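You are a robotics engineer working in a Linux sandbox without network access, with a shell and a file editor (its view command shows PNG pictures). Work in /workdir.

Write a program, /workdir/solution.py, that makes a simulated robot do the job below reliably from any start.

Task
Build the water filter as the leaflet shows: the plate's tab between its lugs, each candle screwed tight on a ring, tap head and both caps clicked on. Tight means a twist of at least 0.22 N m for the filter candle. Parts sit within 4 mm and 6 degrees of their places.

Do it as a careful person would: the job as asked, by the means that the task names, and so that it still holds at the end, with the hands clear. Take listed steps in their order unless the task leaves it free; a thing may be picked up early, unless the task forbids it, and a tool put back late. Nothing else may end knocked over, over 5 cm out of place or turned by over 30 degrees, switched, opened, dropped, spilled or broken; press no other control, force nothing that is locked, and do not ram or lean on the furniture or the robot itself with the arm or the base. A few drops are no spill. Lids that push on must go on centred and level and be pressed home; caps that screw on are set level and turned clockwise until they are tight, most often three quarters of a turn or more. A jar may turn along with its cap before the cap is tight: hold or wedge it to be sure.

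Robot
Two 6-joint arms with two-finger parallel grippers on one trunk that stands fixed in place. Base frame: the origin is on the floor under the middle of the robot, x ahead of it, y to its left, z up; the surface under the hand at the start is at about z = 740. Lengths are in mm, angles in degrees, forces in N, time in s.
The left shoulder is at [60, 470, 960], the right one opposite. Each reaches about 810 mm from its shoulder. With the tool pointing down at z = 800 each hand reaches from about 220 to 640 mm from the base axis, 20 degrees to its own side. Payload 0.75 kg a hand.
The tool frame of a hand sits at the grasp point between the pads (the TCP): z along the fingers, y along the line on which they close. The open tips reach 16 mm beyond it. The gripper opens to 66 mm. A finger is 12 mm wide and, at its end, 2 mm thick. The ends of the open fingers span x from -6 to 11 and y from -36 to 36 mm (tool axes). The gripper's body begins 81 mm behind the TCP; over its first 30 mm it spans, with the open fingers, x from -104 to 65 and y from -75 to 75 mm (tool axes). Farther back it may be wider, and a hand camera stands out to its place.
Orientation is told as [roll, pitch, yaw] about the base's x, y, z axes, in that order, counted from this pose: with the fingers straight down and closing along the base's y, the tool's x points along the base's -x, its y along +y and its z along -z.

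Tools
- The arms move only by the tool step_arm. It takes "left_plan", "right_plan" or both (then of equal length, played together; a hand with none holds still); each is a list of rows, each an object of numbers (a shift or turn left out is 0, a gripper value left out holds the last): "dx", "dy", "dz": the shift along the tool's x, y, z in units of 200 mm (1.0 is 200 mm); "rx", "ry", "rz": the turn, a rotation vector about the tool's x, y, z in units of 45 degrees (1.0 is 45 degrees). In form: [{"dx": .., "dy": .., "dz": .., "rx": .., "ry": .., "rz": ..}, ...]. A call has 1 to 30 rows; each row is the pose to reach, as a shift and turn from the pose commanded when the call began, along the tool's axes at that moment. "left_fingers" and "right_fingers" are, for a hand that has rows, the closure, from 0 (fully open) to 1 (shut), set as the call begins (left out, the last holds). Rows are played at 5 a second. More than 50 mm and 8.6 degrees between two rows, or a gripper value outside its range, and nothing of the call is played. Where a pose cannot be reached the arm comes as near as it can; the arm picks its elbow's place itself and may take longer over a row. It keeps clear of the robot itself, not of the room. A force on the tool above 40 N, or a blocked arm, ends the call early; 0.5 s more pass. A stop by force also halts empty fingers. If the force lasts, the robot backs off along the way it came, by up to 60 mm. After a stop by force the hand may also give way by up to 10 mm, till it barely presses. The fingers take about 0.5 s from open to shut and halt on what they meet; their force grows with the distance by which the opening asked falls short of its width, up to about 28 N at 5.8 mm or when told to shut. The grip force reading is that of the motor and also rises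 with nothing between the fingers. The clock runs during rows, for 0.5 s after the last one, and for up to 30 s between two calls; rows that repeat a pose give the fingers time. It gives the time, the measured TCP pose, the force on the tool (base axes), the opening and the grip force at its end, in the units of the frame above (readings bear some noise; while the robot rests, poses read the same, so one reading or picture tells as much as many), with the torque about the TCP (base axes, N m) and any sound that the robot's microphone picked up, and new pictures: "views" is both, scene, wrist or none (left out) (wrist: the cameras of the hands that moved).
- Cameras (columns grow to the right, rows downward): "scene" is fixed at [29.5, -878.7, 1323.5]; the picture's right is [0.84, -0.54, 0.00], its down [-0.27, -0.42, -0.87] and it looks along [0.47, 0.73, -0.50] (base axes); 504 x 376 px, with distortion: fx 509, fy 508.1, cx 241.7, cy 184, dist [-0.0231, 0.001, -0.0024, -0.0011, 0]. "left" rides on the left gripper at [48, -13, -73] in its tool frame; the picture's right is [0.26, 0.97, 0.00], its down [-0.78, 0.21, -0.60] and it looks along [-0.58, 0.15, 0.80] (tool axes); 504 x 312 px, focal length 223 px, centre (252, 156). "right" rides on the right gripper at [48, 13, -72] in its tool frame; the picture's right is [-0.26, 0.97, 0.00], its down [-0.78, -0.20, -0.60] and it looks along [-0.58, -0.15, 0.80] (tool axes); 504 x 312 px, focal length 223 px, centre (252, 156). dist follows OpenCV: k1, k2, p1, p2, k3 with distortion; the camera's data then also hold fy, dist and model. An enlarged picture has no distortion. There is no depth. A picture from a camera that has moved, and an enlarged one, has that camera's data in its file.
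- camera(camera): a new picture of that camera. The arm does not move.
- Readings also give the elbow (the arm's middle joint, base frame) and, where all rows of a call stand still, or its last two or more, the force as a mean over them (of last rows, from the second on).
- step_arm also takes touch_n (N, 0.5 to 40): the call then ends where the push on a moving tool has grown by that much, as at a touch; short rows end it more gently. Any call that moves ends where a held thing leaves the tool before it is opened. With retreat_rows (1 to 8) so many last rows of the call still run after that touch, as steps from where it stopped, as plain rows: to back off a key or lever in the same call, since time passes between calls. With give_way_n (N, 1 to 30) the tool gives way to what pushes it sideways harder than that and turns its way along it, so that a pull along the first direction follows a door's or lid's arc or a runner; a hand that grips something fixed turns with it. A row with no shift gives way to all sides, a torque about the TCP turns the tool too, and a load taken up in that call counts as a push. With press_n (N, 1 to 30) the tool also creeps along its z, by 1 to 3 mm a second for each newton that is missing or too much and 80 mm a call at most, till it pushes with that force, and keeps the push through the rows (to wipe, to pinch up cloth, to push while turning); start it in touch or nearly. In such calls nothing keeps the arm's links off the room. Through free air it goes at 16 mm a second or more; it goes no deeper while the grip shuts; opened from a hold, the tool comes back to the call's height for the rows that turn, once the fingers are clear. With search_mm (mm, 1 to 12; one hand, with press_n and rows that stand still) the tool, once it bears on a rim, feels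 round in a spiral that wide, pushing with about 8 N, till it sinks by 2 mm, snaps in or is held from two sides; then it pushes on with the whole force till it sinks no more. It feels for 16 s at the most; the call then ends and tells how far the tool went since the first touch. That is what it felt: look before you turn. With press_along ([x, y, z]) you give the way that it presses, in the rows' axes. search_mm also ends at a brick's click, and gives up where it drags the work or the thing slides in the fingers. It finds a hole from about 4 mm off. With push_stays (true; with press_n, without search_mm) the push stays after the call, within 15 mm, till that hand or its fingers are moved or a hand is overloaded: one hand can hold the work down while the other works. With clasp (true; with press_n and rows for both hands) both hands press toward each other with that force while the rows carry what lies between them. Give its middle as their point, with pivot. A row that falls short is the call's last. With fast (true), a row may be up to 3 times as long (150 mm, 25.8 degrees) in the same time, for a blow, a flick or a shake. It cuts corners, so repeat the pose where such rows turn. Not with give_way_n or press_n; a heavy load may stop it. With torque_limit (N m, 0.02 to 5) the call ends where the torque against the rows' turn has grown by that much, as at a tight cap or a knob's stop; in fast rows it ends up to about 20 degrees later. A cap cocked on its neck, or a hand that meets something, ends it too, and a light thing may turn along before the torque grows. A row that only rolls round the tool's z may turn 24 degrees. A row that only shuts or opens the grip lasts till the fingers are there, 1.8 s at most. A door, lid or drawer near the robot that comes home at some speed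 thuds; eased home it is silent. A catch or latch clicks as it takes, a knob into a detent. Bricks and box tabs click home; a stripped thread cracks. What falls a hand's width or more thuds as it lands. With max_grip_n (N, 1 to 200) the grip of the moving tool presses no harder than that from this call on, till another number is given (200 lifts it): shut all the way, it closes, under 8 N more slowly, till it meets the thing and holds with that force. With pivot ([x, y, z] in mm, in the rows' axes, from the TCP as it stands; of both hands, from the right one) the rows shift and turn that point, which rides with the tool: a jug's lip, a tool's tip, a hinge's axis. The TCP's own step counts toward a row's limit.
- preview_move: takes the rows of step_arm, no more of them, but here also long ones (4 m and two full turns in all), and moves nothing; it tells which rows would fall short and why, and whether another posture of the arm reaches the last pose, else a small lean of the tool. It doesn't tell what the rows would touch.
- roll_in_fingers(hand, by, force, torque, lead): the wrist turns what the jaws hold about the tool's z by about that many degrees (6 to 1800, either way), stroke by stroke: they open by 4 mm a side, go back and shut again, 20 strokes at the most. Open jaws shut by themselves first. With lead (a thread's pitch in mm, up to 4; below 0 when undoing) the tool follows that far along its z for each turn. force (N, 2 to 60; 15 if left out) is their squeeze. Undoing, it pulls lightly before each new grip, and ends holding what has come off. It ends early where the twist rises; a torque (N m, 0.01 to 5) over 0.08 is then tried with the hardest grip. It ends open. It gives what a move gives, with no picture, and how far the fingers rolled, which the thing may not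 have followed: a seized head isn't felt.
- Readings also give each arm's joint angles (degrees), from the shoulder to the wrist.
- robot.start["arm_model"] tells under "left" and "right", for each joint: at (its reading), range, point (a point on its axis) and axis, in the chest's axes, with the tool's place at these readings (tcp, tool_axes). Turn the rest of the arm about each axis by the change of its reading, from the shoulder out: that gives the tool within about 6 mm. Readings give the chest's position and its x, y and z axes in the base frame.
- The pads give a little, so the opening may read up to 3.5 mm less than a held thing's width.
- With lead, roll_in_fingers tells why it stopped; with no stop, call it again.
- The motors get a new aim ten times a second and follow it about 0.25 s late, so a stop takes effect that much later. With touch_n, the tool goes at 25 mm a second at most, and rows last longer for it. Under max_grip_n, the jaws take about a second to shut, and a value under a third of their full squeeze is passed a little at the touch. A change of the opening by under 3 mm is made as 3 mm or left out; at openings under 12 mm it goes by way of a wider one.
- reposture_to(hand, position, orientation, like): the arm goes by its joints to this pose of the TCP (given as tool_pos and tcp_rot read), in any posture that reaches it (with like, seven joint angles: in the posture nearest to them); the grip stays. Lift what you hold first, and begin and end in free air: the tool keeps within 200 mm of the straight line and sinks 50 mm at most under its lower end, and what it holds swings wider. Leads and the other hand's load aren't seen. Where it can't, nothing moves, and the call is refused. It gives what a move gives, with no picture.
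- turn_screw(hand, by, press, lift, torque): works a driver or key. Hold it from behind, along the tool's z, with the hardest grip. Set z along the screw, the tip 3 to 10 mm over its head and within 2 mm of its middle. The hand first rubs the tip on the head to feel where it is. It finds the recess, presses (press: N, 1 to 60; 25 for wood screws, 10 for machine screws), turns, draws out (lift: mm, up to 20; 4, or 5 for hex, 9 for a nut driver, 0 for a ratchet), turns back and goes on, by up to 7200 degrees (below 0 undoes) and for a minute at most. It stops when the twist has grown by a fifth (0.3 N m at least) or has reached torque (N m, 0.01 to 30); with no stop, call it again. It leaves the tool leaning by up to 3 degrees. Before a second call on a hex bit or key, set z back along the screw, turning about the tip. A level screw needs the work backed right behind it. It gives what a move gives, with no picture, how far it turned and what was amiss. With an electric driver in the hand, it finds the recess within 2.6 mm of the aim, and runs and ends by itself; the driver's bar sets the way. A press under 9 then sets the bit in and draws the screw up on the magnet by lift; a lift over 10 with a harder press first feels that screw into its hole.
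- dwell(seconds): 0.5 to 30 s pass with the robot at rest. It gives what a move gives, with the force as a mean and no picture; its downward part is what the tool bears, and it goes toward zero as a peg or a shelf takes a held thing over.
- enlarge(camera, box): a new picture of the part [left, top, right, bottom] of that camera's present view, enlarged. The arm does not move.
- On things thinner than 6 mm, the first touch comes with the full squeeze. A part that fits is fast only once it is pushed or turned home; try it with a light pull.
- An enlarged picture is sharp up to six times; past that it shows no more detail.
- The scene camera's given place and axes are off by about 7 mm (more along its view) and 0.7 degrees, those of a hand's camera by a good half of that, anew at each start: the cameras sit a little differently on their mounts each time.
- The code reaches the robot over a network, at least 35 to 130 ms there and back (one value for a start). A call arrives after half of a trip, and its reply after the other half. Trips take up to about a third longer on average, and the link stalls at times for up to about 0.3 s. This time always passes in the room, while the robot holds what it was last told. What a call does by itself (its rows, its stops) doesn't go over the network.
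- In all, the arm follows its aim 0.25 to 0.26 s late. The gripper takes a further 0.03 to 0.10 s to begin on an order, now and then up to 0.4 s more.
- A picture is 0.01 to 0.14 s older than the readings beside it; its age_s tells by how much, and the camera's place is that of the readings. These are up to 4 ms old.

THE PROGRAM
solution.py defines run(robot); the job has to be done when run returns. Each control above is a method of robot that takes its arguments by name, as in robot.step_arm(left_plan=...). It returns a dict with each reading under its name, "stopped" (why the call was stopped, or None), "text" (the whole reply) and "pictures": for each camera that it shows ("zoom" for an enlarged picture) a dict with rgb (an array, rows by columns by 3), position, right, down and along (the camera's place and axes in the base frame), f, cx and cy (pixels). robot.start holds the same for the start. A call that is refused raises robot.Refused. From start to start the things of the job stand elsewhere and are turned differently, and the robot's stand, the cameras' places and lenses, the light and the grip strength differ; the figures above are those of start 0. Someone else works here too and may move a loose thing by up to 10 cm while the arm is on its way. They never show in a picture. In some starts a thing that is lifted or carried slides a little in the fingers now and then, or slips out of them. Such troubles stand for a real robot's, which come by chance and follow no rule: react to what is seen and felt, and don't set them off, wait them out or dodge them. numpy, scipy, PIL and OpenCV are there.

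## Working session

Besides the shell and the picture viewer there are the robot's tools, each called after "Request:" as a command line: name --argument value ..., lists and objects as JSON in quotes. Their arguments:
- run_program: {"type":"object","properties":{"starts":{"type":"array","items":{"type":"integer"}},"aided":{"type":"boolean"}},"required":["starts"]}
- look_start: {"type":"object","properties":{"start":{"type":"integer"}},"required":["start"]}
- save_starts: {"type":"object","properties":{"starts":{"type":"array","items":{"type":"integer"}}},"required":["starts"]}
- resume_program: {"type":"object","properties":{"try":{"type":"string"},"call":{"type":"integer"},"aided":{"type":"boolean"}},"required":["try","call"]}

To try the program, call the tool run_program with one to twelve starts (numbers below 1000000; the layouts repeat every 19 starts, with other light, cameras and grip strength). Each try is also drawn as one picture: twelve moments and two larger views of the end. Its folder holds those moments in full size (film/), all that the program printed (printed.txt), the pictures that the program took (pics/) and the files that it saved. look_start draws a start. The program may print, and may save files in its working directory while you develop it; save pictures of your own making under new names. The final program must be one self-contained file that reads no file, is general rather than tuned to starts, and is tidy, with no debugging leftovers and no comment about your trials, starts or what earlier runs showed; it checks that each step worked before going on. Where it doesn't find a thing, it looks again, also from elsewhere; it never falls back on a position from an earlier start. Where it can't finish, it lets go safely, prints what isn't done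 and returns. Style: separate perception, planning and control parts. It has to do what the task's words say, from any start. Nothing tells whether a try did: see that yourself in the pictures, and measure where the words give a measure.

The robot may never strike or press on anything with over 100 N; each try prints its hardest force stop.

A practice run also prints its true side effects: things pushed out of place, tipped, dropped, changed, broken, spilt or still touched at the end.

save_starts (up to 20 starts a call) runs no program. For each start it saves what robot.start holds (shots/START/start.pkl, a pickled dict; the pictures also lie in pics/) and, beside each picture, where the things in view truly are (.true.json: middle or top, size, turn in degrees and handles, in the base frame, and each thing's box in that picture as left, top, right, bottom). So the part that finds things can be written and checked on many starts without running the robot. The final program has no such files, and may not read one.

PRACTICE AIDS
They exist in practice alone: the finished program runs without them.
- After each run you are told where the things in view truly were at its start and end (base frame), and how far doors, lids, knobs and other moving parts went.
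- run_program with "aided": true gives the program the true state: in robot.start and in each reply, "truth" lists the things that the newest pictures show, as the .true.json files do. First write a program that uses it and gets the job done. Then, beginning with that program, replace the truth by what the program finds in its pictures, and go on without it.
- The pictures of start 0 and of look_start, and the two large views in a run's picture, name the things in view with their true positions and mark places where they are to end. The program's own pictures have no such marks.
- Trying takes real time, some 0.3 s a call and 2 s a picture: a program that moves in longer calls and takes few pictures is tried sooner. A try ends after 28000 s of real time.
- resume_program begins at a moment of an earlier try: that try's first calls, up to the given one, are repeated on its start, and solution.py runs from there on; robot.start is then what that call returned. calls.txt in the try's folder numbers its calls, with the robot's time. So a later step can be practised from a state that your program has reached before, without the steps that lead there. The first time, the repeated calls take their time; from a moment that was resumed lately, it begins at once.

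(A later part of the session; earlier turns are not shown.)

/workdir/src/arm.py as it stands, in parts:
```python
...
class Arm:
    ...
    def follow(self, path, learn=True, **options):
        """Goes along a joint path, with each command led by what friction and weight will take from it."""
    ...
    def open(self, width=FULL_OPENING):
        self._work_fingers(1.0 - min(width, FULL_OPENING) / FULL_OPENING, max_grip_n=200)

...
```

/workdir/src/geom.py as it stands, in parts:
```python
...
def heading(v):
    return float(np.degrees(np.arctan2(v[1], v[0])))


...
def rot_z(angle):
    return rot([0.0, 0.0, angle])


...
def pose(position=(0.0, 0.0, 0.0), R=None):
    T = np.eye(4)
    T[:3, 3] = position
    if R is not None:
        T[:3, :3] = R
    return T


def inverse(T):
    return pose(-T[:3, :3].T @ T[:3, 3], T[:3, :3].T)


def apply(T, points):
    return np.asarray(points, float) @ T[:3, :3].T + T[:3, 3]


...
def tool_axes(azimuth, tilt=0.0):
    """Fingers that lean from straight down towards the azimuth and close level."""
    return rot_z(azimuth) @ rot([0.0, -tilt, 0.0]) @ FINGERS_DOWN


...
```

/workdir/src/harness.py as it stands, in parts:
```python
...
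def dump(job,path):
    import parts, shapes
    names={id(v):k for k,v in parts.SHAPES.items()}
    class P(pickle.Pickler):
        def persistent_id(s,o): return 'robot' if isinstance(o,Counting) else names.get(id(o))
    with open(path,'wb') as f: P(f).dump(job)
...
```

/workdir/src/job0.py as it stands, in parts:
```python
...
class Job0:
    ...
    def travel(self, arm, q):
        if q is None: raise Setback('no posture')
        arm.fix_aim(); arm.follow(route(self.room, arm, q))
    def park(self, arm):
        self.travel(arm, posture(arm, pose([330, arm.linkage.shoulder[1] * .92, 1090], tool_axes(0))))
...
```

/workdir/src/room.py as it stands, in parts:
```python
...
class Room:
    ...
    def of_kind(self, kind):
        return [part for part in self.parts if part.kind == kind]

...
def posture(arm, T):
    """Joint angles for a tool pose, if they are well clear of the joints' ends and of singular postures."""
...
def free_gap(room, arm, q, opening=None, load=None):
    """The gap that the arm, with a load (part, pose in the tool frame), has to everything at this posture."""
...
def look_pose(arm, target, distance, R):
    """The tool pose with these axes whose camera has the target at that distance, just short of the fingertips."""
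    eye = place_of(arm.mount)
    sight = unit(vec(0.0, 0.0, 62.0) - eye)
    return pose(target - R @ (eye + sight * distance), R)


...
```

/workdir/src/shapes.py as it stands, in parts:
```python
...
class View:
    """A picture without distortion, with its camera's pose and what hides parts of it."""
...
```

```bash
cd /workdir/src; cat haul.py job0.py harness.py dev.py; cat ../solution.py
```

```text
from plan import *

# =============================================================================
# Planning: moving the tank, which is more than a shoulder can raise at a long reach
# =============================================================================

SHOULDER_LIMIT = 11.0
LEAST_ELBOW = 37.0


class Haul:
    """Ways for one arm to move the tank upright with one grasp.

    A state holds the waist, shoulder and elbow angles and the tank's turn relative to the waist.
    """

    def __init__(self, room, arm, tank, grasp):
        self.room, self.arm, self.tank, self.grasp = room, arm, tank, grasp
        self.in_hand = inverse(grasp.pose)

    def state(self, T):
        q = posture(self.arm, T @ self.grasp.pose)
        return None if q is None else np.r_[q[:3], wrap(yaw_of(T) - self.arm.linkage.mirror * q[0])]

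    def joints(self, state):
        linkage = self.arm.linkage
        R = rot_z(state[3] + linkage.mirror * state[0]) @ self.grasp.pose[:3, :3]
        return posture(self.arm, pose(linkage.chain(np.r_[state[:3], 0, 0, 0])[1] + R[:, 2] * linkage.hand, R))

    def burden(self, q):
        """The torque (N m) that the arm and the tank put on the shoulder."""
        elbow, wrist, tool = self.arm.linkage.chain(q)
        points = np.array([elbow, wrist, place_of(tool), place_of(tool @ self.in_hand)]) - self.arm.linkage.shoulder
        return points @ bearing(heading(points[1])) @ [7.4, 7.6, 3.3, 8.4] / 1000.0

    def leg(self, a, b, gap):
        """The joint path of a straight line between two states, or None if it is blocked or too heavy."""
        count = int(np.abs((b - a) / [2.5, 3.0, 4.0, 7.0]).max()) + 1
        path = [self.joints(state) for state in np.linspace(a, b, count + 1)[1:]]
        if any(q is None or q[2] < LEAST_ELBOW for q in path) or np.abs(np.diff(path, axis=0)).max(initial=0) > 30.0:
            return None
        if b[1] < a[1] and max(map(self.burden, path)) > SHOULDER_LIMIT:
            return None
        for q in path[::-1]:
            if free_gap(self.room, self.arm, q, 4.0, (self.tank, self.in_hand)) < gap:
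                return None
        return path

    def ways_up(self, T):
        """Legs that lift the tank off pose T with the elbow, swing it round the wrist and raise the shoulder."""
        start = self.state(T)
        swings = sorted(((lift, swing, waist) for lift in (9, 13, 18, 24) for swing in range(-120, 121, 15) for waist in (0, -7, 7)),
                        key=lambda s: 2 * abs(s[0] - 13) + abs(s[1]) + 2 * abs(s[2]))
        lifts = {}
        for lift, swing, waist in swings if start is not None else ():
            a = start - [0, 0, lift, 0]
            b = a + [waist, 0, 0, swing]
            q = self.joints(b)
            if q is not None and self.burden(q) < SHOULDER_LIMIT:
                if lift not in lifts:
                    lifts[lift] = self.leg(start, a, 3.0)
                swung = lifts[lift] and self.leg(a, b, 24.0)
                c = b - [0, 7, 0, 0]
                raised = swung and self.leg(b, c, 24.0)
                if raised:
                    yield [lifts[lift], swung, raised], c

    def way_down(self, c, T):
        """Legs from a raised state to just above pose T."""
        end = self.state(shifted(T, UP * 40.0))
        if end is None:
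            return None
        end[3] = c[3] + wrap(end[3] - c[3])
        for first, last in ((0, 0), (7, 7), (12, 14), (18, 20), (18, 30), (25, 38)):
            a, b = c - [0, first, 0, 0], end - [0, last, 0, 0]
            across = self.leg(a, b, 30.0)
            legs = across and [self.leg(c, a, 24.0), across, self.leg(b, end, 12.0)]
            if legs and all(legs):
                return legs
        return None


def drag_target(room, arm, tank):
    """The pose nearest to the arm's shoulder to which the tank can slide in a straight line."""
    others, best = room.obstacles([tank]), tank.pose
    for way in range(0, 360, 8):
        for length in np.arange(10.0, 130.0, 10.0):
            T = shifted(tank.pose, bearing(way) * length)
            skin = apply(T, tank.shape.skin)
            if span(arm, place_of(T)) > span(arm, place_of(tank.pose)) or span(arm, place_of(T)) < 500.0 \
                    or (room.ground(place_of(T), -60.0) != room.ground(place_of(tank.pose))) \
                    or gap_to(others, skin, np.zeros(len(skin))) < 14.0:
                break
            best = min(best, T, key=lambda X: span(arm, place_of(X)))
    return best


def plan_haul(room, arm, tank, goals):
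    """A grasp, a pose to drag the tank to, the legs through the air and the goal they end at; or None."""
    dragged = drag_target(room, arm, tank)
    ways = []
    for cost, grasp in ways_to_take(room, arm, tank, tank.pose, rise=0.0, elbow=42.0):
        there = reach_cost(room, arm, tank, dragged, grasp, 50.0, LEAST_ELBOW)
        if there is not None:
            haul = Haul(room, arm, tank, grasp)
            ways.append((cost + there + 25.0 * max(0.0, haul.burden(posture(arm, dragged @ grasp.pose)) - SHOULDER_LIMIT), haul))
    for _, haul in sorted(ways, key=lambda way: way[0])[:30]:
        ends = [(reach_cost(room, arm, tank, T, haul.grasp, 50.0, 50.0), cost, T) for cost, T in goals]
        ends = sorted([end for end in ends if end[0] is not None], key=lambda end: end[0] + end[1])
        for (up, raised), _ in zip(haul.ways_up(dragged) if ends else (), range(3)):
            for _, _, T in ends[:4]:
                down = haul.way_down(raised, T)
                if down:
                    return haul.grasp, dragged, up + down, T
    return None


def building_sites(room, arm, tank):
    """Poses for the tank on the table beside the board, within easy reach of the arm, each with a cost."""
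    spots, gaps = free_spots(room, tank)
    costs = np.abs(span(arm, spots) - 390.0) / 6.0 - gaps / 8.0 + 200.0 * (spots[:, 2] > TABLE_TOP)
    costs += np.maximum(0.0, apply(inverse(room.board), spots)[:, 1] + 600.0) / 8.0
    sites = []
    for k in spread_out(spots, costs, 40.0, 2):
        for yaw in range(0, 360, 15):
            T = pose(spots[k], rot_z(yaw))
            socket = apply(T, SOCKET)
            over_table = apply(inverse(room.board), socket)[0] > -BOARD_HALF[0] - 20.0
            if over_table and fits_at(room, tank, T, 20.0) and room.ground(apply(T, tank.shape.hull), 15.0).max() == TABLE_TOP:
                sites.append((costs[k] + abs(span(arm, socket) - 380.0) / 15.0, T))
    return sites


def halfway_sites(room, arm, tank):
    """Poses for the tank on the board that are nearer to the arm's shoulder, each with a cost."""
    spots, gaps = free_spots(room, tank)
    inside = room.ground(spots, -40.0) > TABLE_TOP
    costs = span(arm, spots) / 4.0 - np.minimum(gaps, 25.0) + 1000.0 * (~inside | (span(arm, spots) < span(arm, tank.centre) - 260.0))
    poses = [(costs[k], pose(spots[k], rot_z(yaw))) for k in spread_out(spots, costs, 15.0, 3) for yaw in range(0, 360, 15)]
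    return [(cost, T) for cost, T in poses if cost < 1000.0 and fits_at(room, tank, T, 10.0)]
from haul import *
from fr import tau2
from calib import *
from dev import *

class Job0:
    def __init__(self, robot):
        self.robot = robot
        self.left, self.right = Arm(robot, 'left'), Arm(robot, 'right')
        self.cal = Calibration([self.left, self.right]); self.n = 0
        truth = robot.start['truth']
        self.room = Room(true_pose([t for t in truth if 'board' in t['name']][0]))
        self.room.parts = [Part(NAMES[t['name']], true_pose(t)) for t in truth if t['name'] in NAMES and 'board' not in t['name']]
        for y in (-116,-186,-256): self.room.fixtures.append((Shape([("",(0,0),[(7,0),(7,16),(0,16)])]),self.room.board@pose([-54,y,0])))
        self.room.fixtures.append((Shape([("",(0,0),[(20,0),(20,13),(0,13)])]),self.room.board@pose([-111,94,0])))
    def log(self, view, items, tag=''):
        self.n += 1; cv2.imwrite(f'm{self.n:03d}{tag}.png', draw(view, items))
    def measure(self, arm, part, slack, spread, shape=None):
        shape = shape or part.shape
        if arm.held: arm.held.pose = arm.tool @ arm.in_hand
        view = arm.frame(apply(part.pose, shape.hull), slack + 3)
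        if arm.held: arm.held.pose = arm.tool @ arm.in_hand
        view.blockers = self.room.things([part])
        starts = slide_search(shape, part.pose, view, slack) + [part.pose]
        fit = max([fit_shape(shape, T, [view], spread, prior=part.pose) for T in starts], key=lambda f: f.score)
        self.log(view, [(shape, fit.pose)], part.kind[:4].strip())
        sd = np.sqrt(np.diag(np.linalg.inv(fit.information)))
        print(f'  m{self.n} {part.kind} {fit.score:.2f}/{fit.share:.2f}', show(fit.pose), 'd', difference(fit.pose, part.pose), 'sd', ' '.join('%.2f' % v for v in sd[:5]))
        return fit
    def travel(self, arm, q):
        if q is None: raise Setback('no posture')
        arm.fix_aim(); arm.follow(route(self.room, arm, q))
    def park(self, arm):
        self.travel(arm, posture(arm, pose([330, arm.linkage.shoulder[1] * .92, 1090], tool_axes(0))))
    def calibrate(self):
        room, cal = self.room, self.cal; tank = room.of_kind('tank')[0]
        marks = {p: cal.new_mark(p.shape, p.pose, p.pose[2, 3]) for p in room.parts}
        for arm, other in ((self.right, self.left), (self.left, self.right)):
            self.park(other)
            for wish, dist in (((0, 10, 0), 330), ((-30, 20, 70), 300), ((30, 30, -70), 300), ((20, 10, 130), 330), ((-20, 10, -130), 330)):
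                self.travel(arm, find_look(room, arm, apply(tank.pose, [30, 0, 120]), dist, wish))
                fit = self.measure(arm, tank, 40, [30, 30, 30, 5, 5, 8])
                cal.add(arm, marks[tank], fit); cal.solve(); tank.pose = cal.pose_of(marks[tank])
            for p in room.parts:
                if p.kind in ('plate', 'candle', 'dust cap', 'vent cap') and span(arm, p.centre) < span(other, p.centre):
                    for wish in ((0, 0, 40), (0, 30, -40)):
                        self.travel(arm, find_look(room, arm, p.centre, max(140, 2.6 * p.shape.size), wish))
                        fit = self.measure(arm, p, 20, [20, 20, 20, 4, 4, 8]); cal.add(arm, marks[p], fit)
                        p.pose = fit.pose
            cal.solve(); print(arm.offsets)
        for p in room.parts: p.pose = cal.pose_of(marks[p]); print(p.kind, show(p.pose), end='; ')
        self.park(self.left)
    def pick(self, arm, part, grasp, force=200):
        room = self.room; T = part.pose @ grasp.pose
        far = max(130, 2.2 * part.shape.size); q = posture(arm, look_pose(arm, part.centre, far, T[:3, :3]))
        self.travel(arm, q if q is not None and free_gap(room, arm, q) > 15 else find_look(room, arm, part.centre, far, (0, 30, 0)))
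        if arm.opening < 64: arm.open()
        fit = self.measure(arm, part, 25, [15, 15, 4, 1, 1, 8])
        if fit.score < .35:
            fit = self.measure(arm, part, 100, [60, 60, 4, 1, 1, 8])
            if fit.score < .35: raise Setback('not seen')
        part.pose = fit.pose; T = part.pose @ grasp.pose
        back = shifted(T, -axis_of(T) * (70 if part.kind in ('tank', 'barrel') else 40))
        self.travel(arm, arm.linkage.inverse(back)); arm.settle(back, 1.5)
        if part.shape.size < 70:
            fit = self.measure(arm, part, 6, [3, 3, 2, 1, 1, 3]); part.pose = fit.pose; T = part.pose @ grasp.pose
        if grasp.opening < 64: arm.open(grasp.opening)
        arm.glide(T, step=8); arm.settle(T, 0.8, 2); print('  at grasp', difference(arm.tool, T), arm.force)
        arm.shut(force); print('  grip', arm.opening, 'of', grasp.width)
        arm.held, arm.in_hand = part, inverse(arm.tool) @ part.pose; arm.bare_trim = arm.trim.copy()
        up = shifted(T, UP * 45); arm.glide(up, step=8, learn=False); print('  lifted', difference(arm.tool, up), arm.force, arm.opening)
        arm.trim += arm.linkage.inverse(up) - arm.joints; arm.settle(up, 2)
        if part.kind == 'tank':
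            c = apply(inverse(arm.in_hand), [0, 0, 0]); ax = np.cross(UP, unit(-c * [1, 1, 0]))
            arm.in_hand = arm.in_hand @ turned(pose(), rot(ax * 4.0), c)
        else: self.in_hand(arm)
    def in_hand(self, arm):
        part = arm.held; part.pose = arm.tool @ arm.in_hand
        fit = self.measure(arm, part, 5, [3, 3, 3, 4, 4, 4])
        if fit.score > .3: arm.in_hand = inverse(arm.tool) @ fit.pose
        print('  in hand', show(arm.in_hand))
    def tool_for(self, arm, goal, planned, any_turn):
        held = planned @ arm.in_hand
        R = rot_between(axis_of(held), axis_of(goal)) @ held[:3, :3] if any_turn else goal[:3, :3]
        return pose(place_of(goal), R) @ inverse(arm.in_hand)
    def descend(self, arm, T, axis, beyond, force, step=1.5):
        base = arm.force @ axis; h = (place_of(arm.tool) - place_of(T)) @ axis; out = []
        while h > -beyond:
            h -= step; arm.glide(shifted(T, axis * h), learn=False); push = arm.force @ axis - base
            d = place_of(arm.tool) - place_of(T); out.append('%.1f:%.1f(%.1f)/%.0f' % (h, d @ axis, norm(d - (d @ axis) * axis), push))
            if 'ound' in arm.reply['text'] or 'click' in arm.reply['text']: out.append(repr([(k, v) for k, v in arm.reply.items() if 'ound' in k or 'ear' in k])); out.append(arm.reply['text'][-150:]); break
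            if push > force: break
        print('  descend', *out)
    def release(self, arm, grasp):
        arm.trim = arm.bare_trim; arm.follow([arm.joints], learn=False)
        arm.held.pose = arm.tool @ arm.in_hand; arm.held = None; arm.open(grasp.opening)
        arm.glide(shifted(arm.tool, -axis_of(arm.tool) * 60), step=12, learn=False)
    def put(self, tr):
        arm = tr.arm; part = arm.held; T = self.tool_for(arm, tr.result, tr.tool, part.kind not in KEYED)
        self.travel(arm, arm.linkage.inverse(shifted(T, UP * 40))); arm.settle(shifted(T, UP * 40), 1.5)
        if part.kind != 'tank': self.in_hand(arm); T = self.tool_for(arm, tr.result, tr.tool, part.kind not in KEYED)
        arm.glide(shifted(T, UP * 8), step=8); self.descend(arm, T, UP, 12, 5, 2)
        self.release(arm, tr.grasp); part.pose = tr.result
    def seat(self, part, k):
        R = self.room; p = lambda kind: R.of_kind(kind)[0]
        return {'tap head': (p('tank'), SOCKET + [0, 0, 112.7], 14), 'plate': (p('tank'), vec(0, 0, 175.4), 12), 'vent cap': (p('plate'), vec(0, 0, 43), 15),
                'ring': (p('plate'), STUDS[k] + [0, 0, 17.2], 21), 'candle': (p('plate'), STUDS[k] + [0, 0, 21.8], 16), 'barrel': (p('plate'), vec(0, 0, 17.2), 110),
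                'lid': (p('barrel'), vec(0, 0, 126.6), 10), 'strainer': (p('lid'), vec(0, 0, 1), 29), 'dust cap': (p('strainer'), vec(0, 0, 31.6), 12)}[part.kind]
    def rep(self, arm, tag, haul=None):
        t=[x for x in self.robot.camera(camera=arm.side)['truth'] if 'tank' in x['name']]; T=arm.tool@arm.in_hand
        print('  ',tag,'q',arm.joints.round(1),'F %.0f'%norm(arm.force),'B %.1f'%haul.burden(arm.joints),'nominal',apply(T,[38.5,0,96.5]).round(),[(x['centre'],x['tilt']) for x in t],'w',arm.opening)
    def push_on(self, arm, path, **o):
        for _ in range(4):
            try: return arm.follow(path, learn=False, **o)
            except Setback as e:
                print('   ',e); arm.fix_aim(); k=int(np.argmin([np.abs(q-arm.joints).max() for q in path])); path=path[min(k+1,len(path)-1):]
        raise Setback('stuck')
    def haul(self, arm, tank, goals):
        room = self.room; plan = plan_haul(room, arm, tank, goals)
        if not plan: return False
        grasp, dragged, legs, goal = plan; print('haul', arm.side, grasp.tilt, show(dragged), show(goal)); haul=Haul(room,arm,tank,grasp)
        T = tank.pose @ grasp.pose; back = shifted(T, -axis_of(T) * 70)
        self.travel(arm, arm.linkage.inverse(back)); arm.open(grasp.opening)
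        self.push_on(arm,[arm.linkage.inverse(X) for X in between(arm.tool,T,10,6)]); arm.shut(); arm.held, arm.in_hand = tank, inverse(arm.tool) @ tank.pose
        self.rep(arm,'grip',haul)
        self.push_on(arm,[arm.linkage.inverse(X) for X in between(arm.tool,dragged@grasp.pose,8,6)]); self.rep(arm,'drag',haul)
        arm.weight = 8.4
        for leg in legs:
            leg=[q.copy() for q in leg]
            if np.ptp([q[1] for q in leg])<.01 and abs(leg[0][1]-arm.joints[1])<2:
                for q in leg: q[1]=arm.joints[1]
            self.push_on(arm,leg); self.rep(arm,'leg miss %s'%(arm.joints-leg[-1]).round(1),haul)
        self.push_on(arm,[arm.linkage.inverse(X) for X in between(arm.tool,shifted(goal@grasp.pose,UP*10),5,6)]); self.rep(arm,'low',haul)
        arm.weight=0.; self.push_on(arm,[arm.linkage.inverse(X) for X in between(arm.tool,goal@grasp.pose,4,6)]); self.rep(arm,'down',haul)
        arm.open(grasp.opening); self.rep(arm,'open',haul); arm.held=None; tank.pose=goal
        self.push_on(arm,[arm.linkage.inverse(X) for X in between(arm.tool,shifted(arm.tool,-axis_of(arm.tool)*70),12,6)]); arm.open()
        return True
    def move_tank(self):
        room, R = self.room, self.right; tank = room.of_kind('tank')[0]
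        self.haul(R, tank, building_sites(room, R, tank))
        mark = None
        for wish in ((0, 0, 0), (20, 10, 80), (-20, 10, -80)):
            self.travel(R, find_look(room, R, apply(tank.pose, [30, 0, 120]), 280, wish))
            fit = self.measure(R, tank, 25, [20, 20, 20, 4, 4, 8]); tank.pose = fit.pose
            mark = self.cal.new_mark(tank.shape, tank.pose, 740.) if mark is None else mark
            self.cal.add(R, mark, fit)
        self.cal.solve(); tank.pose = self.cal.pose_of(mark); print(R.offsets, show(tank.pose))
    def fetch(self, part, k):
        room, R = self.room, self.right; parent, at, depth = self.seat(part, k)
        goal = Goal(parent.pose @ pose(at), part.kind not in KEYED, depth + 25, 0 if part.kind == 'candle' else 30)
        for _ in range(3):
            tr = best_transfer(room, R, part, ways_to_take(room, R, part, part.pose), goal)
            if tr: print('direct', part.kind, '%.1f' % tr.cost, tr.grasp.family); self.pick(R, part, tr.grasp, 6 if part.kind == 'ring' else 200); return tr
            arm = min((self.left, R), key=lambda a: span(a, part.centre)); ways = ways_to_take(room, arm, part, part.pose)
            spots, gaps = free_spots(room, part); cost = np.maximum(span(R, spots), 480) + np.maximum(span(arm, spots) - 600, 0) * 1.5 - gaps * 1.5; best = None
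            for j in spread_out(spots, cost, 30, 4):
                for yaw in (range(0, 360, 45) if part.kind in KEYED else [0]):
                    T = pose(spots[j], rot_z(yaw))
                    if not fits_at(room, part, T): continue
                    a = best_transfer(room, arm, part, ways, Goal(T, part.kind not in KEYED))
                    b = a and best_transfer(room, R, part, ways_to_take(room, R, part, T), goal)
                    if b and (best is None or a.cost + b.cost < best[0]): best = a.cost + b.cost, a
            a = best[1]; print('ferry', part.kind, '%.1f' % best[0], a.grasp.family, show(a.result))
            self.park(self.left if arm is R else R); self.pick(arm, part, a.grasp); self.put(a); self.park(self.left)
    def install(self, part, k=0):
        R = self.right; tr = self.fetch(part, k); parent, at, depth = self.seat(part, k)
        tool = lambda: self.tool_for(R, parent.pose @ pose(at), tr.tool, part.kind not in KEYED)
        self.travel(R, R.linkage.inverse(shifted(tool(), UP * (depth + 25)))); self.in_hand(R)
        big = part.kind in ('plate', 'lid')
        R.glide(shifted(tool(), UP * (depth + 25) + (tool()[:3, 1] * 90 if big else 0)))
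        fit = self.measure(R, parent, 6, [3, 3, 2, .7, .7, 2]); parent.pose = fit.pose
        R.glide(shifted(tool(), UP * (depth + 25)))
        hover = lambda: shifted(tool(), axis_of(parent.pose) * ((depth if part.kind != 'barrel' else 10) + 6))
        R.glide(hover(), step=10); R.settle(hover())
        if not big: fit = self.measure(R, parent, 3, [1, 1, 1, .4, .4, 1]); parent.pose = fit.pose
        self.in_hand(R); R.settle(hover()); ax = axis_of(parent.pose)
        R.glide(shifted(hover(), -ax * 3))
        self.descend(R, tool(), ax, 16 if 'cap' in part.kind or 'head' in part.kind else (-2.5 if part.kind == 'ring' else 6), 26 if 'cap' in part.kind or 'head' in part.kind else 6)
        self.in_hand(R)
        if part.kind == 'candle':
            for i in range(2):
                r = R._note(self.robot.roll_in_fingers(hand='right', by=720, force=15, torque=0.3, lead=2)); print([l for l in r['text'].split('\n') if not l.startswith(('left', 'right_', 'chest'))], difference(R.tool, tool()), R.opening)
                if 'twist' in r['text']: break
            R._lose_aim()
        self.release(R, tr.grasp); part.pose = parent.pose @ pose(at); part.fitted = True; R.open()
        self.travel(R, find_look(self.room, R, part.centre, max(130, 2.2 * part.shape.size), (0, 20, 0)))
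        fit = self.measure(R, part, 8, [5, 5, 5, 4, 4, 4]); print('  seated', show(inverse(parent.pose) @ fit.pose))
        if fit.score > .3 and part.shape.size > 60 or part.kind == 'strainer': part.pose = fit.pose
        t = self.robot.camera(camera='right')['truth']; print('  truth', [(NAMES[x['name']], x['centre'], x['foot_top_z'], x['tilt']) for x in t if NAMES.get(x['name']) in (part.kind, parent.kind)])
    def steps(self):
        one = lambda kind: self.room.of_kind(kind)[0]
        return [self.calibrate, self.move_tank, lambda: self.install(one('tap head')), lambda: self.install(one('plate')), lambda: self.install(one('vent cap'))] + \
            [lambda k=k, n=n: self.install(self.room.of_kind(n)[k], k) for n in ('ring', 'candle') for k in range(3)] + [lambda n=n: self.install(one(n)) for n in ('barrel', 'lid', 'strainer', 'dust cap')]
"""Development only: counts calls, keeps checkpoints, resumes."""
import pickle, os, io
class Counting:
    def __init__(s,robot,n=0): s._r=robot; s.start=robot.start; s.Refused=robot.Refused; s.n=n
    def __getattr__(s,k):
        f=getattr(s._r,k)
        def g(*a,**kw):
            s.n+=1; r=f(*a,**kw)
            if k not in ('camera','enlarge'):
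                with open('replies.txt','a') as o: o.write(f"#{s.n} {k} { {a:(len(b) if a.endswith('plan') else b) for a,b in kw.items()} }\n"+r['text']+'\n')
            return r
        return g
def dump(job,path):
    import parts, shapes
    names={id(v):k for k,v in parts.SHAPES.items()}
    class P(pickle.Pickler):
        def persistent_id(s,o): return 'robot' if isinstance(o,Counting) else names.get(id(o))
    with open(path,'wb') as f: P(f).dump(job)
def load(path,robot):
    import parts
    class U(pickle.Unpickler):
        def persistent_load(s,k): return robot if k=='robot' else parts.SHAPES[k]
    return U(open(path,'rb')).load()

def spy(Arm):
    old=Arm._play
    def play(self,commands,**o):
        before=self.readings.copy(); known=self.aim_known
        r=old(self,commands,**o)
        with open('moves.pkl','ab') as f: pickle.dump(dict(n=self.robot.n,side=self.side,before=before,cmd=commands[-1],prev=commands[-2] if len(commands)>1 else None,q=self.readings,F=self.force,M=self.moment,held=self.held and self.held.kind,stopped=r,known=known),f)
        return r
    Arm._play=play
import sys; sys.path[:0]=['/workdir','/workdir/src']
import pickle, time, json
from parts import *
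from mont import mont
np.set_printoptions(precision=1,suppress=True,linewidth=200)
NAMES={'filter tank':'tank','candle plate':'plate','sealing ring':'ring','filter barrel':'barrel','filter lid':'lid','strainer cup':'strainer','filter candle':'candle','dust cap':'dust cap','tap head':'tap head','vent cap':'vent cap','black work board':'board'}
HEIGHT={'tank':193,'plate':57,'ring':5,'barrel':135,'lid':29,'strainer':42,'candle':103,'dust cap':16,'tap head':28,'vent cap':18,'board':28}
def true_pose(t):
    n=NAMES[t['name']]; R=rot_z(t['yaw']-90); c=np.array(t['centre'])
    if n=='board': return pose([c[0],c[1],752],rot_z(t['yaw']+90))
    off={'tank':38.5,'plate':9}.get(n,0)
    p=c-R[:,0]*off; p[2]=t['foot_top_z'][0]
    return pose(p,R)
def draw(view,items,scale=1):
    im=cv2.resize(view.rgb[...,::-1].copy(),None,fx=scale,fy=scale,interpolation=cv2.INTER_CUBIC if scale>=1 else cv2.INTER_AREA)
    h=cv2.resize(view.hidden,None,fx=scale,fy=scale,interpolation=cv2.INTER_NEAREST)
    cv2.drawContours(im,cv2.findContours(h,cv2.RETR_LIST,cv2.CHAIN_APPROX_NONE)[0],-1,(255,0,255),1)
    for shape,T in items:
        e=Edges(shape,T,view)
        if len(e.points)<3: continue
        px,n,off,st=e.responses(T,3); w=(st*np.exp(-.5*(off/.9)**2)).max(1)
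        for p,ww in zip(px*scale,w):
            cv2.circle(im,(int((p[0]-.5)*16),int((p[1]-.5)*16)),14,(0,255,0) if ww>.4 else (0,0,255),-1,cv2.LINE_AA,4)
    return im
def show(T): return f"[{T[0,3]:.1f} {T[1,3]:.1f} {T[2,3]:.1f} lean {angle_between(T[:3,2],UP):.1f} yaw {yaw_of(T):.1f}]"
import sys,glob; sys.path[:0]=['/workdir/src','/workdir']
from job0 import *
import harness
RESUME=None; LAST=20
harness.spy(Arm)
def run(robot):
    robot=harness.Counting(robot); first=0
    if RESUME:
        f=glob.glob('/workdir/runs/%s/ck%02d_*.pkl'%RESUME)[0]; job=harness.load(f,robot); first=RESUME[1]; robot.n=int(f[:-4].split('_')[-1])
    else: job=Job0(robot)
    for k,step in enumerate(job.steps()):
        if k<first: continue
        harness.dump(job,f'ck{k:02d}_{robot.n}.pkl'); print('== step',k,'call',robot.n,'t',time.process_time()//1)
        if k>=LAST: break
        step()
```

```bash
cd /workdir; ls runs; ls runs/024_start13 | head -80; ls start0 start0/pics; cat t_haul.py; cat mont.py
```

```text
002_start5
003_start5
004_start5
005_start5
006_start5
007_start13
007_start5
007_start6
007_start9
008_start10
008_start5
009_start5
010_start5
011_start5
012_start5
013_start5
014_start5
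015_start13
016_start13
017_start13
018_start13
019_start13
020_start13
021_start13
022_start13
023_start18
024_start13
calls.txt
ck00_0.pkl
ck01_56.pkl
ck02_90.pkl
ck03_145.pkl
ck04_208.pkl
ck05_260.pkl
ck06_305.pkl
ck07_354.pkl
ck08_401.pkl
ck09_446.pkl
ck10_486.pkl
ck11_530.pkl
ck12_568.pkl
ck13_628.pkl
ck14_710.pkl
film
film.png
m001tank.png
m002tank.png
m003tank.png
m004tank.png
m005tank.png
m006cand.png
m007cand.png
m008cand.png
m009cand.png
m010cand.png
m011cand.png
m012vent.png
m013vent.png
m014tank.png
m015tank.png
m016tank.png
m017tank.png
m018tank.png
m019plat.png
m020plat.png
m021dust.png
m022dust.png
m023tank.png
m024tank.png
m025tank.png
m026tap.png
m027tap.png
m028tap.png
m029tap.png
m030tank.png
m031tank.png
m032tap.png
m033tap.png
m034tap.png
m035plat.png
m036plat.png
m037plat.png
m038plat.png
m039plat.png
m040plat.png
m041tank.png
m042plat.png
m043plat.png
m044plat.png
m045vent.png
m046vent.png
m047vent.png
m048vent.png
m049plat.png
m050plat.png
m051vent.png
m052vent.png
m053vent.png
m054ring.png
m055ring.png
m056ring.png
m057ring.png
m058plat.png
m059plat.png
m060ring.png
m061ring.png
m062ring.png
start0:
pics

start0/pics:
000_left.json
000_left.png
000_right.json
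000_right.png
000_scene.json
000_scene.png
import sys; sys.path[:0]=['/workdir/src']
from haul import *; from dev import *
import glob
class R: pass
def world(s):
    r=R(); r.start=pickle.load(open(f'/workdir/shots/{s}/start.pkl','rb'))
    t=json.load(open(glob.glob(f'/workdir/shots/{s}/pics/*scene*true.json')[0])); t=t if isinstance(t,list) else t['things']
    room=Room(true_pose([x for x in t if 'board' in x['name']][0]))
    for x in t:
        if x['name'] in NAMES and 'board' not in x['name']:
            T=true_pose(x); T[2,3]=max(T[2,3],752); room.parts.append(Part(NAMES[x['name']],T))
    for y in (-116,-186,-256): room.fixtures.append((Shape([("",(0,0),[(7,0),(7,16),(0,16)])]),room.board@pose([-54,y,0])))
    room.fixtures.append((Shape([("",(0,0),[(20,0),(20,13),(0,13)])]),room.board@pose([-111,94,0])))
    return room,Arm(r,'left'),Arm(r,'right')
if __name__=='__main__':
  for s in map(int,sys.argv[1:]):
    room,L,Rr=world(s); tank=room.of_kind('tank')[0]; t0=time.time()
    for k in range(3):
        arm=Rr; p=plan_haul(room,Rr,tank,building_sites(room,Rr,tank))
        if not p: arm=L; p=plan_haul(room,L,tank,halfway_sites(room,Rr,tank))
        if not p: print(s,'NONE',span(Rr,tank.centre),span(L,tank.centre),len(halfway_sites(room,Rr,tank)),'%.1f s'%(time.time()-t0)); break
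        g,d,legs,T=p; rel=lambda T:apply(inverse(room.board),place_of(T))[:2].round()
        print(s,arm.side,'tilt',g.tilt,'r %.0f>%.0f'%(span(arm,tank.centre),span(arm,place_of(d))),rel(d),'q',posture(arm,tank.pose@g.pose).round(),'swung',legs[1][-1].round(),'to',rel(T),'yaw %.0f'%yaw_of(T),'%.1f s'%(time.time()-t0))
        tank.pose=T
        if arm is Rr: break
import sys, cv2, numpy as np
def mont(files,out='/tmp/a.png',cols=3,scale=1):
    ims=[cv2.imread(f) if isinstance(f,str) else f for f in files]
    H=max(i.shape[0] for i in ims); W=max(i.shape[1] for i in ims)
    rows=(len(ims)+cols-1)//cols
    o=np.zeros((rows*H,cols*W,3),np.uint8)
    for k,i in enumerate(ims):
        i=i.copy()
        if isinstance(files[k],str): cv2.putText(i,files[k].split('/')[-1][:-4],(3,12),0,0.45,(0,255,255),1)
        o[k//cols*H:k//cols*H+i.shape[0],k%cols*W:k%cols*W+i.shape[1]]=i
    if scale!=1: o=cv2.resize(o,None,fx=scale,fy=scale,interpolation=cv2.INTER_AREA if scale<1 else cv2.INTER_CUBIC)
    cv2.imwrite(out,o)
if __name__=='__main__':
    mont(sys.argv[3:],cols=int(sys.argv[1]),scale=float(sys.argv[2]))
```

View /workdir/start0/pics/000_scene.png

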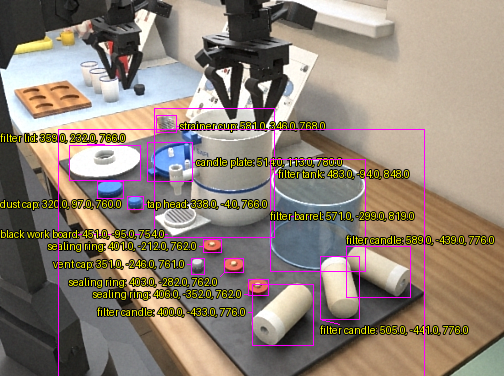

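```bash
cd /workdir/runs/024_start13; grep -A22 "roll_in_fingers" replies.txt | grep -v "^left_\|^chest" | head -90; grep -A14 "== step 3" printed.txt | cut -c1-260
```

```text
#437 roll_in_fingers {'hand': 'right', 'by': 720, 'force': 15, 'torque': 0.3, 'lead': 2}
time: 706.2
right_tool_pos: [339.0, -664.0, 1023.7]
right_tcp_rot: [-3.1, -1.8, 147.9]
right_contact_force: [4.7, -3.0, 8.0]
right_moment: [0.15, 0.28, 0.04]
right_grip_width: 47.4
right_grasp_force: 14.5
right_joint angles: [-36.6, -2.0, 0.0, 99.4, 3.0, 84.5, 175.2]
right_elbow: [100.1, -499.1, 1262.2]
fingers rolled: 153.0
strokes: 5
stopped: the arm has no room for the strokes
#438 roll_in_fingers {'hand': 'right', 'by': 720, 'force': 15, 'torque': 0.3, 'lead': 2}
time: 761.2
right_tool_pos: [337.5, -664.5, 1020.5]
right_tcp_rot: [-4.2, -1.9, 146.8]
right_contact_force: [3.1, -1.2, 3.6]
right_moment: [0.06, 0.11, 0.09]
right_grip_width: 47.6
right_grasp_force: 14.3
right_joint angles: [-37.4, -2.0, 0.0, 100.1, 4.0, 84.1, 175.3]
right_elbow: [99.0, -500.1, 1262.1]
fingers rolled: 3.0
strokes: 3
stopped: the arm has no room for the strokes
--
#477 roll_in_fingers {'hand': 'right', 'by': 720, 'force': 15, 'torque': 0.3, 'lead': 2}
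time: 854.2
right_tool_pos: [343.7, -745.9, 1070.0]
right_tcp_rot: [-2.3, -1.9, 139.7]
right_contact_force: [-6.6, 7.6, -8.8]
right_moment: [-0.19, -0.34, -0.03]
right_grip_width: 65.8
right_grasp_force: 0.0
right_joint angles: [-45.3, 8.6, 0.0, 77.2, 2.2, 96.2, 175.2]
right_elbow: [132.9, -544.0, 1247.9]
stopped: the force on the tool changed by as much as was asked; the commanded pose is now the measured one
fingers rolled: 171.0
strokes: 3
#478 roll_in_fingers {'hand': 'right', 'by': 720, 'force': 15, 'torque': 0.3, 'lead': 2}
time: 858.8
right_tool_pos: [343.2, -747.0, 1071.9]
right_tcp_rot: [-2.3, -1.7, 139.4]
right_contact_force: [-1.0, 1.7, -3.0]
right_mean force: [-1.88, 2.26, -2.93]
right_moment: [-0.16, -0.26, -0.04]
right_grip_width: 0.0
right_grasp_force: 8.6
right_joint angles: [-45.4, 8.6, 0.0, 76.9, 2.2, 96.4, 175.4]
right_elbow: [132.9, -544.0, 1247.9]
fingers rolled: 0.0
--
#521 roll_in_fingers {'hand': 'right', 'by': 720, 'force': 15, 'torque': 0.3, 'lead': 2}
time: 959.1
right_tool_pos: [407.9, -699.2, 1065.9]
right_tcp_rot: [-2.8, -1.8, 150.8]
right_contact_force: [-8.9, 6.4, -9.8]
right_moment: [-0.31, -0.25, -0.03]
right_grip_width: 66.0
right_grasp_force: 0.0
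right_joint angles: [-34.6, 12.9, 0.0, 72.1, 2.7, 97.0, 174.8]
right_elbow: [163.1, -541.2, 1239.0]
stopped: the force on the tool changed by as much as was asked; the commanded pose is now the measured one
fingers rolled: 300.0
strokes: 3
#522 roll_in_fingers {'hand': 'right', 'by': 720, 'force': 15, 'torque': 0.3, 'lead': 2}
time: 963.7
right_tool_pos: [408.5, -699.4, 1067.3]
right_tcp_rot: [-2.8, -1.7, 150.4]
right_contact_force: [-0.8, 0.2, -2.2]
right_mean force: [-1.18, 0.82, -1.21]
right_moment: [0.06, 0.1, -0.02]
right_grip_width: 0.0
right_grasp_force: 5.2
right_joint angles: [-34.6, 12.9, 0.0, 71.8, 2.7, 97.2, 175.3]
right_elbow: [163.1, -541.2, 1239.0]
fingers rolled: 0.0
== step 3 call 145 t 26.0
ferry plate 7.7 (('top', 27.0), 20) [305.7 -85.7 752.0 lean 0.0 yaw 135.0]
  m35 plate 0.71/0.82 [519.7 141.3 751.0 lean 0.5 yaw 179.2] d [-0.2  0.5 -1.   0.4  0.2  0.3] sd 0.24 0.14 0.33 0.25 0.25
  at grasp [ 0.5 -0.2  0.2  0.   0.1  0.2] [ 17.8 -12.3  -7.1]
  grip 13.3 of 13.4
  lifted [-1.   0.7 -4.5  0.1  0.4  0.1] [ -1.8   1.6 -12.2] 13.3
  m36 plate 0.60/0.17 [521.7 142.0 796.7 lean 0.4 yaw 179.3] d [ 0.2 -0.6  1.  -0.1 -0.6  0.4] sd 0.23 0.16 0.21 0.43 0.65
  in hand [16.2 0.0 40.9 lean 160.6 yaw -31.6]
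  m37 plate 0.60/0.17 [306.7 -85.0 790.6 lean 0.1 yaw 134.9] d [ 0.1 -0.1  0.  -0.2 -0.1 -0.1] sd 0.21 0.19 0.20 0.75 0.24
  in hand [16.0 0.1 40.9 lean 160.8 yaw -31.4]
  descend 6.5:7.6(0.3)/-1 4.5:5.5(0.3)/0 2.5:4.9(0.2)/0 0.5:3.4(1.4)/-1 -1.5:0.3(0.4)/-2 -3.5:0.0(0.5)/0 -5.5:-0.3(1.9)/7
direct plate 0.4 (('top', 27.0), 0)
  m38 plate 0.73/0.87 [305.6 -86.5 753.1 lean 0.5 yaw 135.3] d [-0.1 -0.8  1.1  0.2  0.4  0.3] sd 0.18 0.17 0.39 0.32 0.33
  at grasp [-0.3  0.3 -0.8 -0.  -0.   0.1] [0.9 0.1 4.1]
  grip 13.3 of 13.4
```

View /workdir/runs/024_start13/film.png

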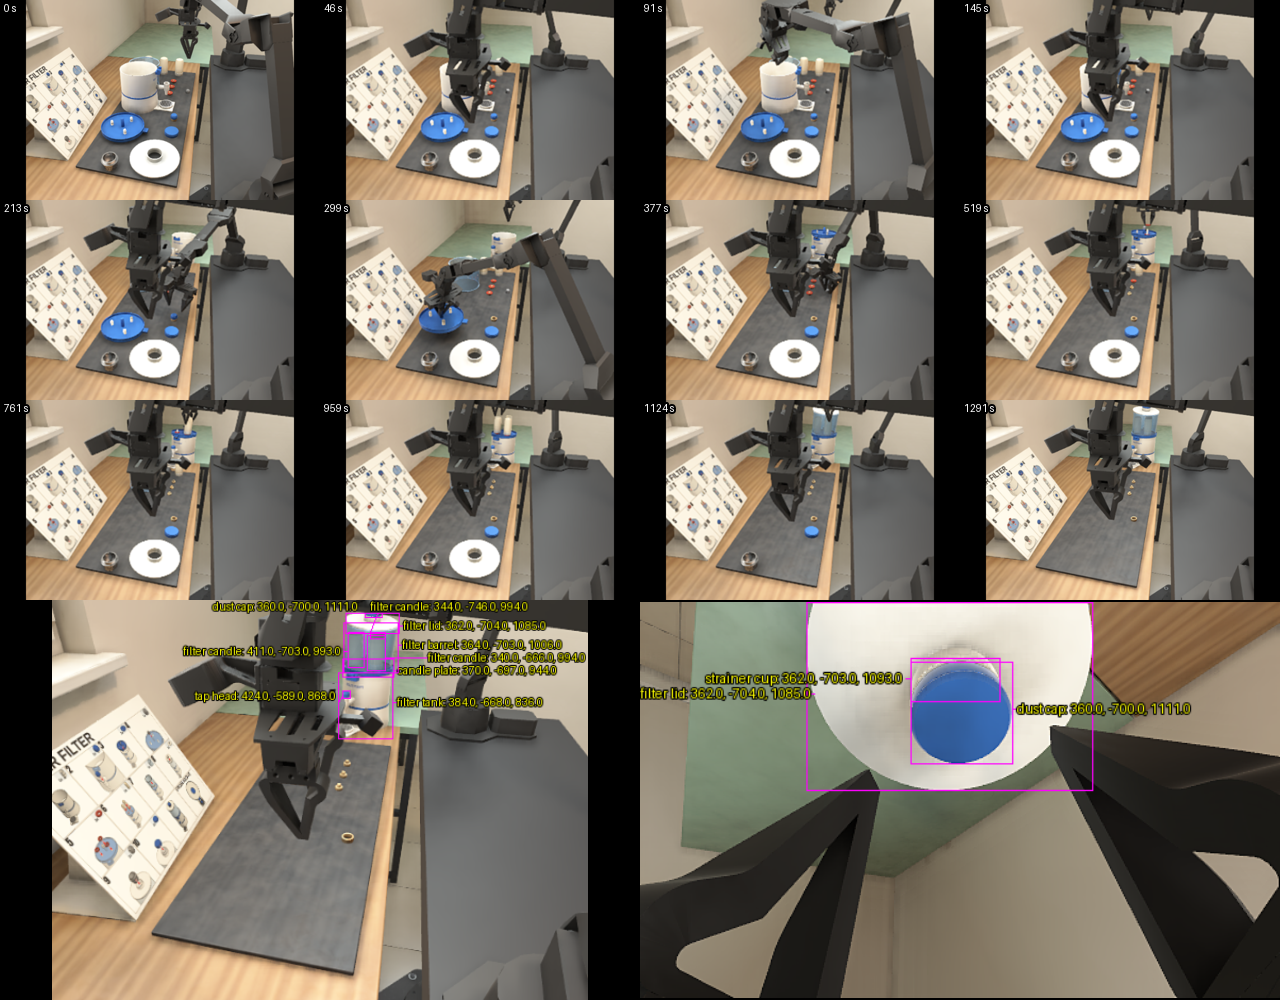

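```bash
cd /workdir/runs/024_start13; awk '/== step 3/,/== step 4/' printed.txt | tail -16| cut -c1-230; awk '/== step 11/,/== step 12/' printed.txt | cut -c1-230; python3 ../../mont.py 3 0.62 m040plat.png m041tank.png m042plat.png $(ls m*barr*.png | head -6); python3 -c "
import cv2; print(cv2.imread('/tmp/a.png').shape)"
```

```text
  grip 13.3 of 13.4
  lifted [-1.4 -0.4 -1.6 -0.3  0.1  0.1] [ -0.4  -2.4 -11.2] 13.3
  m39 plate 0.68/0.35 [303.9 -86.3 797.4 lean 0.6 yaw 135.4] d [ 0.4  0.6 -0.4  0.  -0.2  0.1] sd 0.20 0.19 0.20 0.26 0.32
  in hand [2.3 0.0 42.7 lean 179.9 yaw 90.0]
  m40 plate 0.61/0.35 [371.5 -702.7 950.8 lean 0.4 yaw 64.9] d [ 0.  -0.  -0.   0.1  0.1  0. ] sd 0.19 0.19 0.20 0.27 0.33
  in hand [2.3 -0.0 42.7 lean 180.0 yaw 90.0]
  m41 tank 0.60/0.06 [371.3 -703.5 739.2 lean 0.3 yaw 64.9] d [-0.4 -0.9  0.3  0.   0.1 -0. ] sd 1.06 1.89 1.44 0.69 0.65
  m42 plate 0.59/0.35 [372.3 -703.3 932.4 lean 0.4 yaw 65.1] d [ 0. -0. -0. -0. -0. -0.] sd 0.19 0.19 0.21 0.27 0.34
  in hand [2.3 -0.0 42.7 lean 180.0 yaw 90.0]
  descend 14.1:13.8(0.2)/1 12.6:12.1(0.1)/-8 11.1:10.5(0.2)/-0 9.6:9.0(0.6)/-7 8.1:8.3(1.0)/-1 6.6:6.2(0.8)/4 5.1:6.0(0.7)/1 3.6:4.9(0.1)/4 2.1:4.2(0.1)/7
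  m43 plate 0.51/0.36 [373.7 -703.2 918.0 lean 1.6 yaw 64.4] d [ 1.   0.3 -0.6  1.1 -1.3 -0.5] sd 0.20 0.20 0.22 0.27 0.33
  in hand [1.6 0.7 43.3 lean 178.3 yaw 90.5]
  m44 plate 0.65/0.94 [373.2 -702.4 919.0 lean 2.2 yaw 64.6] d [ 0.9  0.8  4.4  1.9 -1.5 -0.3] sd 0.15 0.14 0.28 0.19 0.20
  seated [1.1 -0.5 179.8 lean 2.5 yaw -0.3]
  truth [('tank', [381.0, -669.0, 837.0], [740.0, 933.0], 0), ('plate', [369.0, -697.0, 949.0], [915.0, 982.0], 3)]
== step 4 call 208 t 40.0
== step 11 call 530 t 61.0
direct barrel 2.9 (('wall', 26.0, 90), 0)
  m108 barrel 0.81/0.81 [534.0 -256.7 752.7 lean 0.2 yaw -173.8] d [3.  4.3 0.7 0.1 0.2 3.2] sd 0.17 0.18 0.37 0.16 0.16
  at grasp [ 0.4 -0.7  2.3  0.2 -0.1 -0.3] [15.4  3.7 -3.8]
  grip 1.9 of 3.4
  lifted [-0.6 -1.  -1.  -0.3  0.  -0. ] [ -1.1  -0.2 -10.9] 1.9
  m109 barrel 0.76/0.38 [537.2 -259.0 792.3 lean 2.0 yaw -173.6] d [ 4.5 -1.7 -1.2 -1.5 -1.4  0.1] sd 1.62 0.36 0.48 0.29 0.85
  in hand [-0.7 78.5 129.8 lean 178.0 yaw -0.2]
  m110 barrel 0.51/0.38 [376.4 -706.4 1070.3 lean 3.2 yaw 79.6] d [-0.7  0.2 -0.2  1.  -0.3  0.1] sd 0.59 0.94 0.59 0.46 0.44
  in hand [-0.6 77.7 129.9 lean 178.4 yaw -0.3]
  m111 plate 0.50/0.24 [372.8 -700.2 917.0 lean 2.2 yaw 64.5] d [-1.   2.5 -1.9  0.3  0.4  0.2] sd 0.30 0.51 1.25 0.64 0.62
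  m112 plate 0.37/0.25 [373.3 -700.8 916.6 lean 2.2 yaw 64.5] d [ 0.5 -0.6 -0.4  0.1  0.1  0. ] sd 0.24 0.39 0.65 0.37 0.35
  m113 barrel 0.59/0.28 [372.2 -703.7 950.0 lean 2.2 yaw 79.5] d [-0.4 -1.3 -0.8 -0.1 -0.1 -0. ] sd 0.53 0.82 0.67 0.47 0.40
  in hand [-1.9 77.5 130.7 lean 178.5 yaw -0.3]
  descend 12.0:11.8(0.6)/2 10.5:10.3(1.0)/4 9.0:9.5(1.1)/4 7.5:8.7(1.3)/5 6.0:5.8(1.6)/6 4.5:4.5(2.2)/7
  m114 barrel 0.46/0.25 [377.7 -708.5 940.0 lean 2.4 yaw 79.8] d [ 2.6 -8.6  1.2 -4.5  0.7 -0.1] sd 0.71 1.35 0.93 0.77 0.58
  in hand [-9.9 81.7 129.4 lean 175.2 yaw -0.4]
  m115 barrel 0.35/0.64 [375.0 -704.0 941.5 lean 1.7 yaw 64.5] d [ 2.  -2.5  7.7 -1.4 -0.7 -0.1] sd 0.27 0.34 0.38 0.24 0.20
  seated [-1.1 -2.9 24.9 lean 1.6 yaw -0.0]
  truth [('plate', [369.0, -697.0, 944.0], [916.0, 973.0], 0), ('barrel', [365.0, -705.0, 1007.0], [931.0, 1083.0], 5)]
== step 12 call 568 t 63.0
(580, 937, 3)
```

View /tmp/a.png

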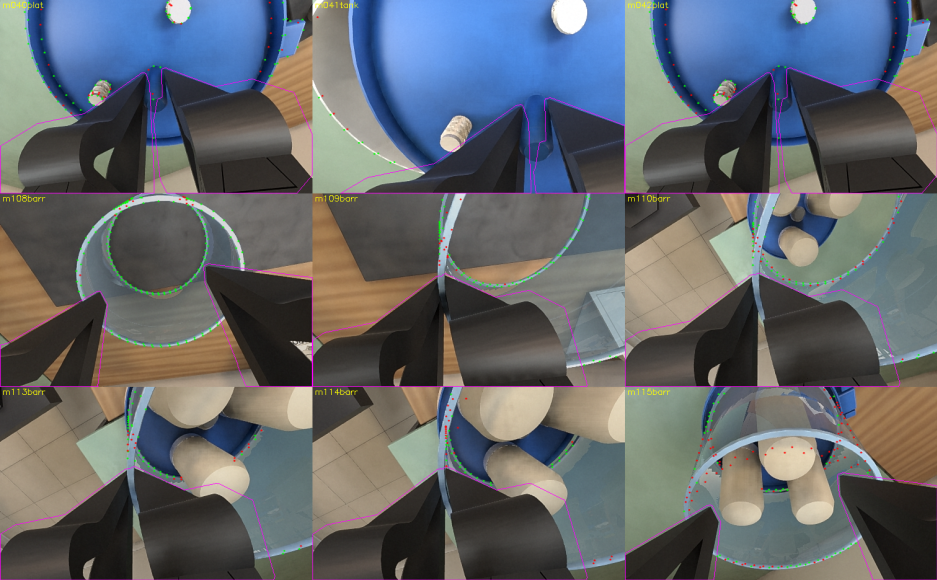

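```bash
cd /workdir; cat > solution.py <<'EOF'
import sys,glob; sys.path[:0]=['/workdir/src','/workdir']
from job0 import *
def run(robot):
    job=Job0(robot); room=job.room; rng=np.random.default_rng(1); data=[]
    for arm,other in ((job.right,job.left),):
        job.park(other); tank=room.of_kind('tank')[0]
        for i in range(45):
            for _ in range(200):
                target=apply(room.board,[rng.uniform(-80,100),rng.uniform(-380,30),40])
                R=tool_axes(heading(target-arm.linkage.shoulder)+rng.uniform(-50,50),rng.uniform(-25,50))@rot_z(rng.uniform(-150,150))
                q=posture(arm,look_pose(arm,target,rng.uniform(200,420),R))
                if q is not None and q[2]>42 and free_gap(room,arm,q)>55: break
            else: continue
            try:
                job.travel(arm,q)
                for k in range(3 if i%5==0 else 1):
                    if k: 
                        d=rng.choice([-1,1],6)*[2,2,2,4,4,4] if k==1 else -d
                        arm.follow([q+d]); arm.follow([q])
                    way=np.sign(-d) if k else np.zeros(6)
                    pic=robot.camera(camera=arm.side); v=View(pic['pictures'][arm.side])
                    arm.read=v.pose@inverse(arm.given_mount); arm.readings=arm.linkage.inverse(arm.read)
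                    data.append(dict(side=arm.side,q=arm.readings.copy(),pic=pic['pictures'][arm.side],truth=pic['truth'],way=way,F=arm.force,M=arm.moment,i=i))
            except Setback as e: print(e)
    pickle.dump(dict(start=robot.start,data=data),open('data.pkl','wb'))
    print(len(data))
EOF
```

```text
(no output)
```

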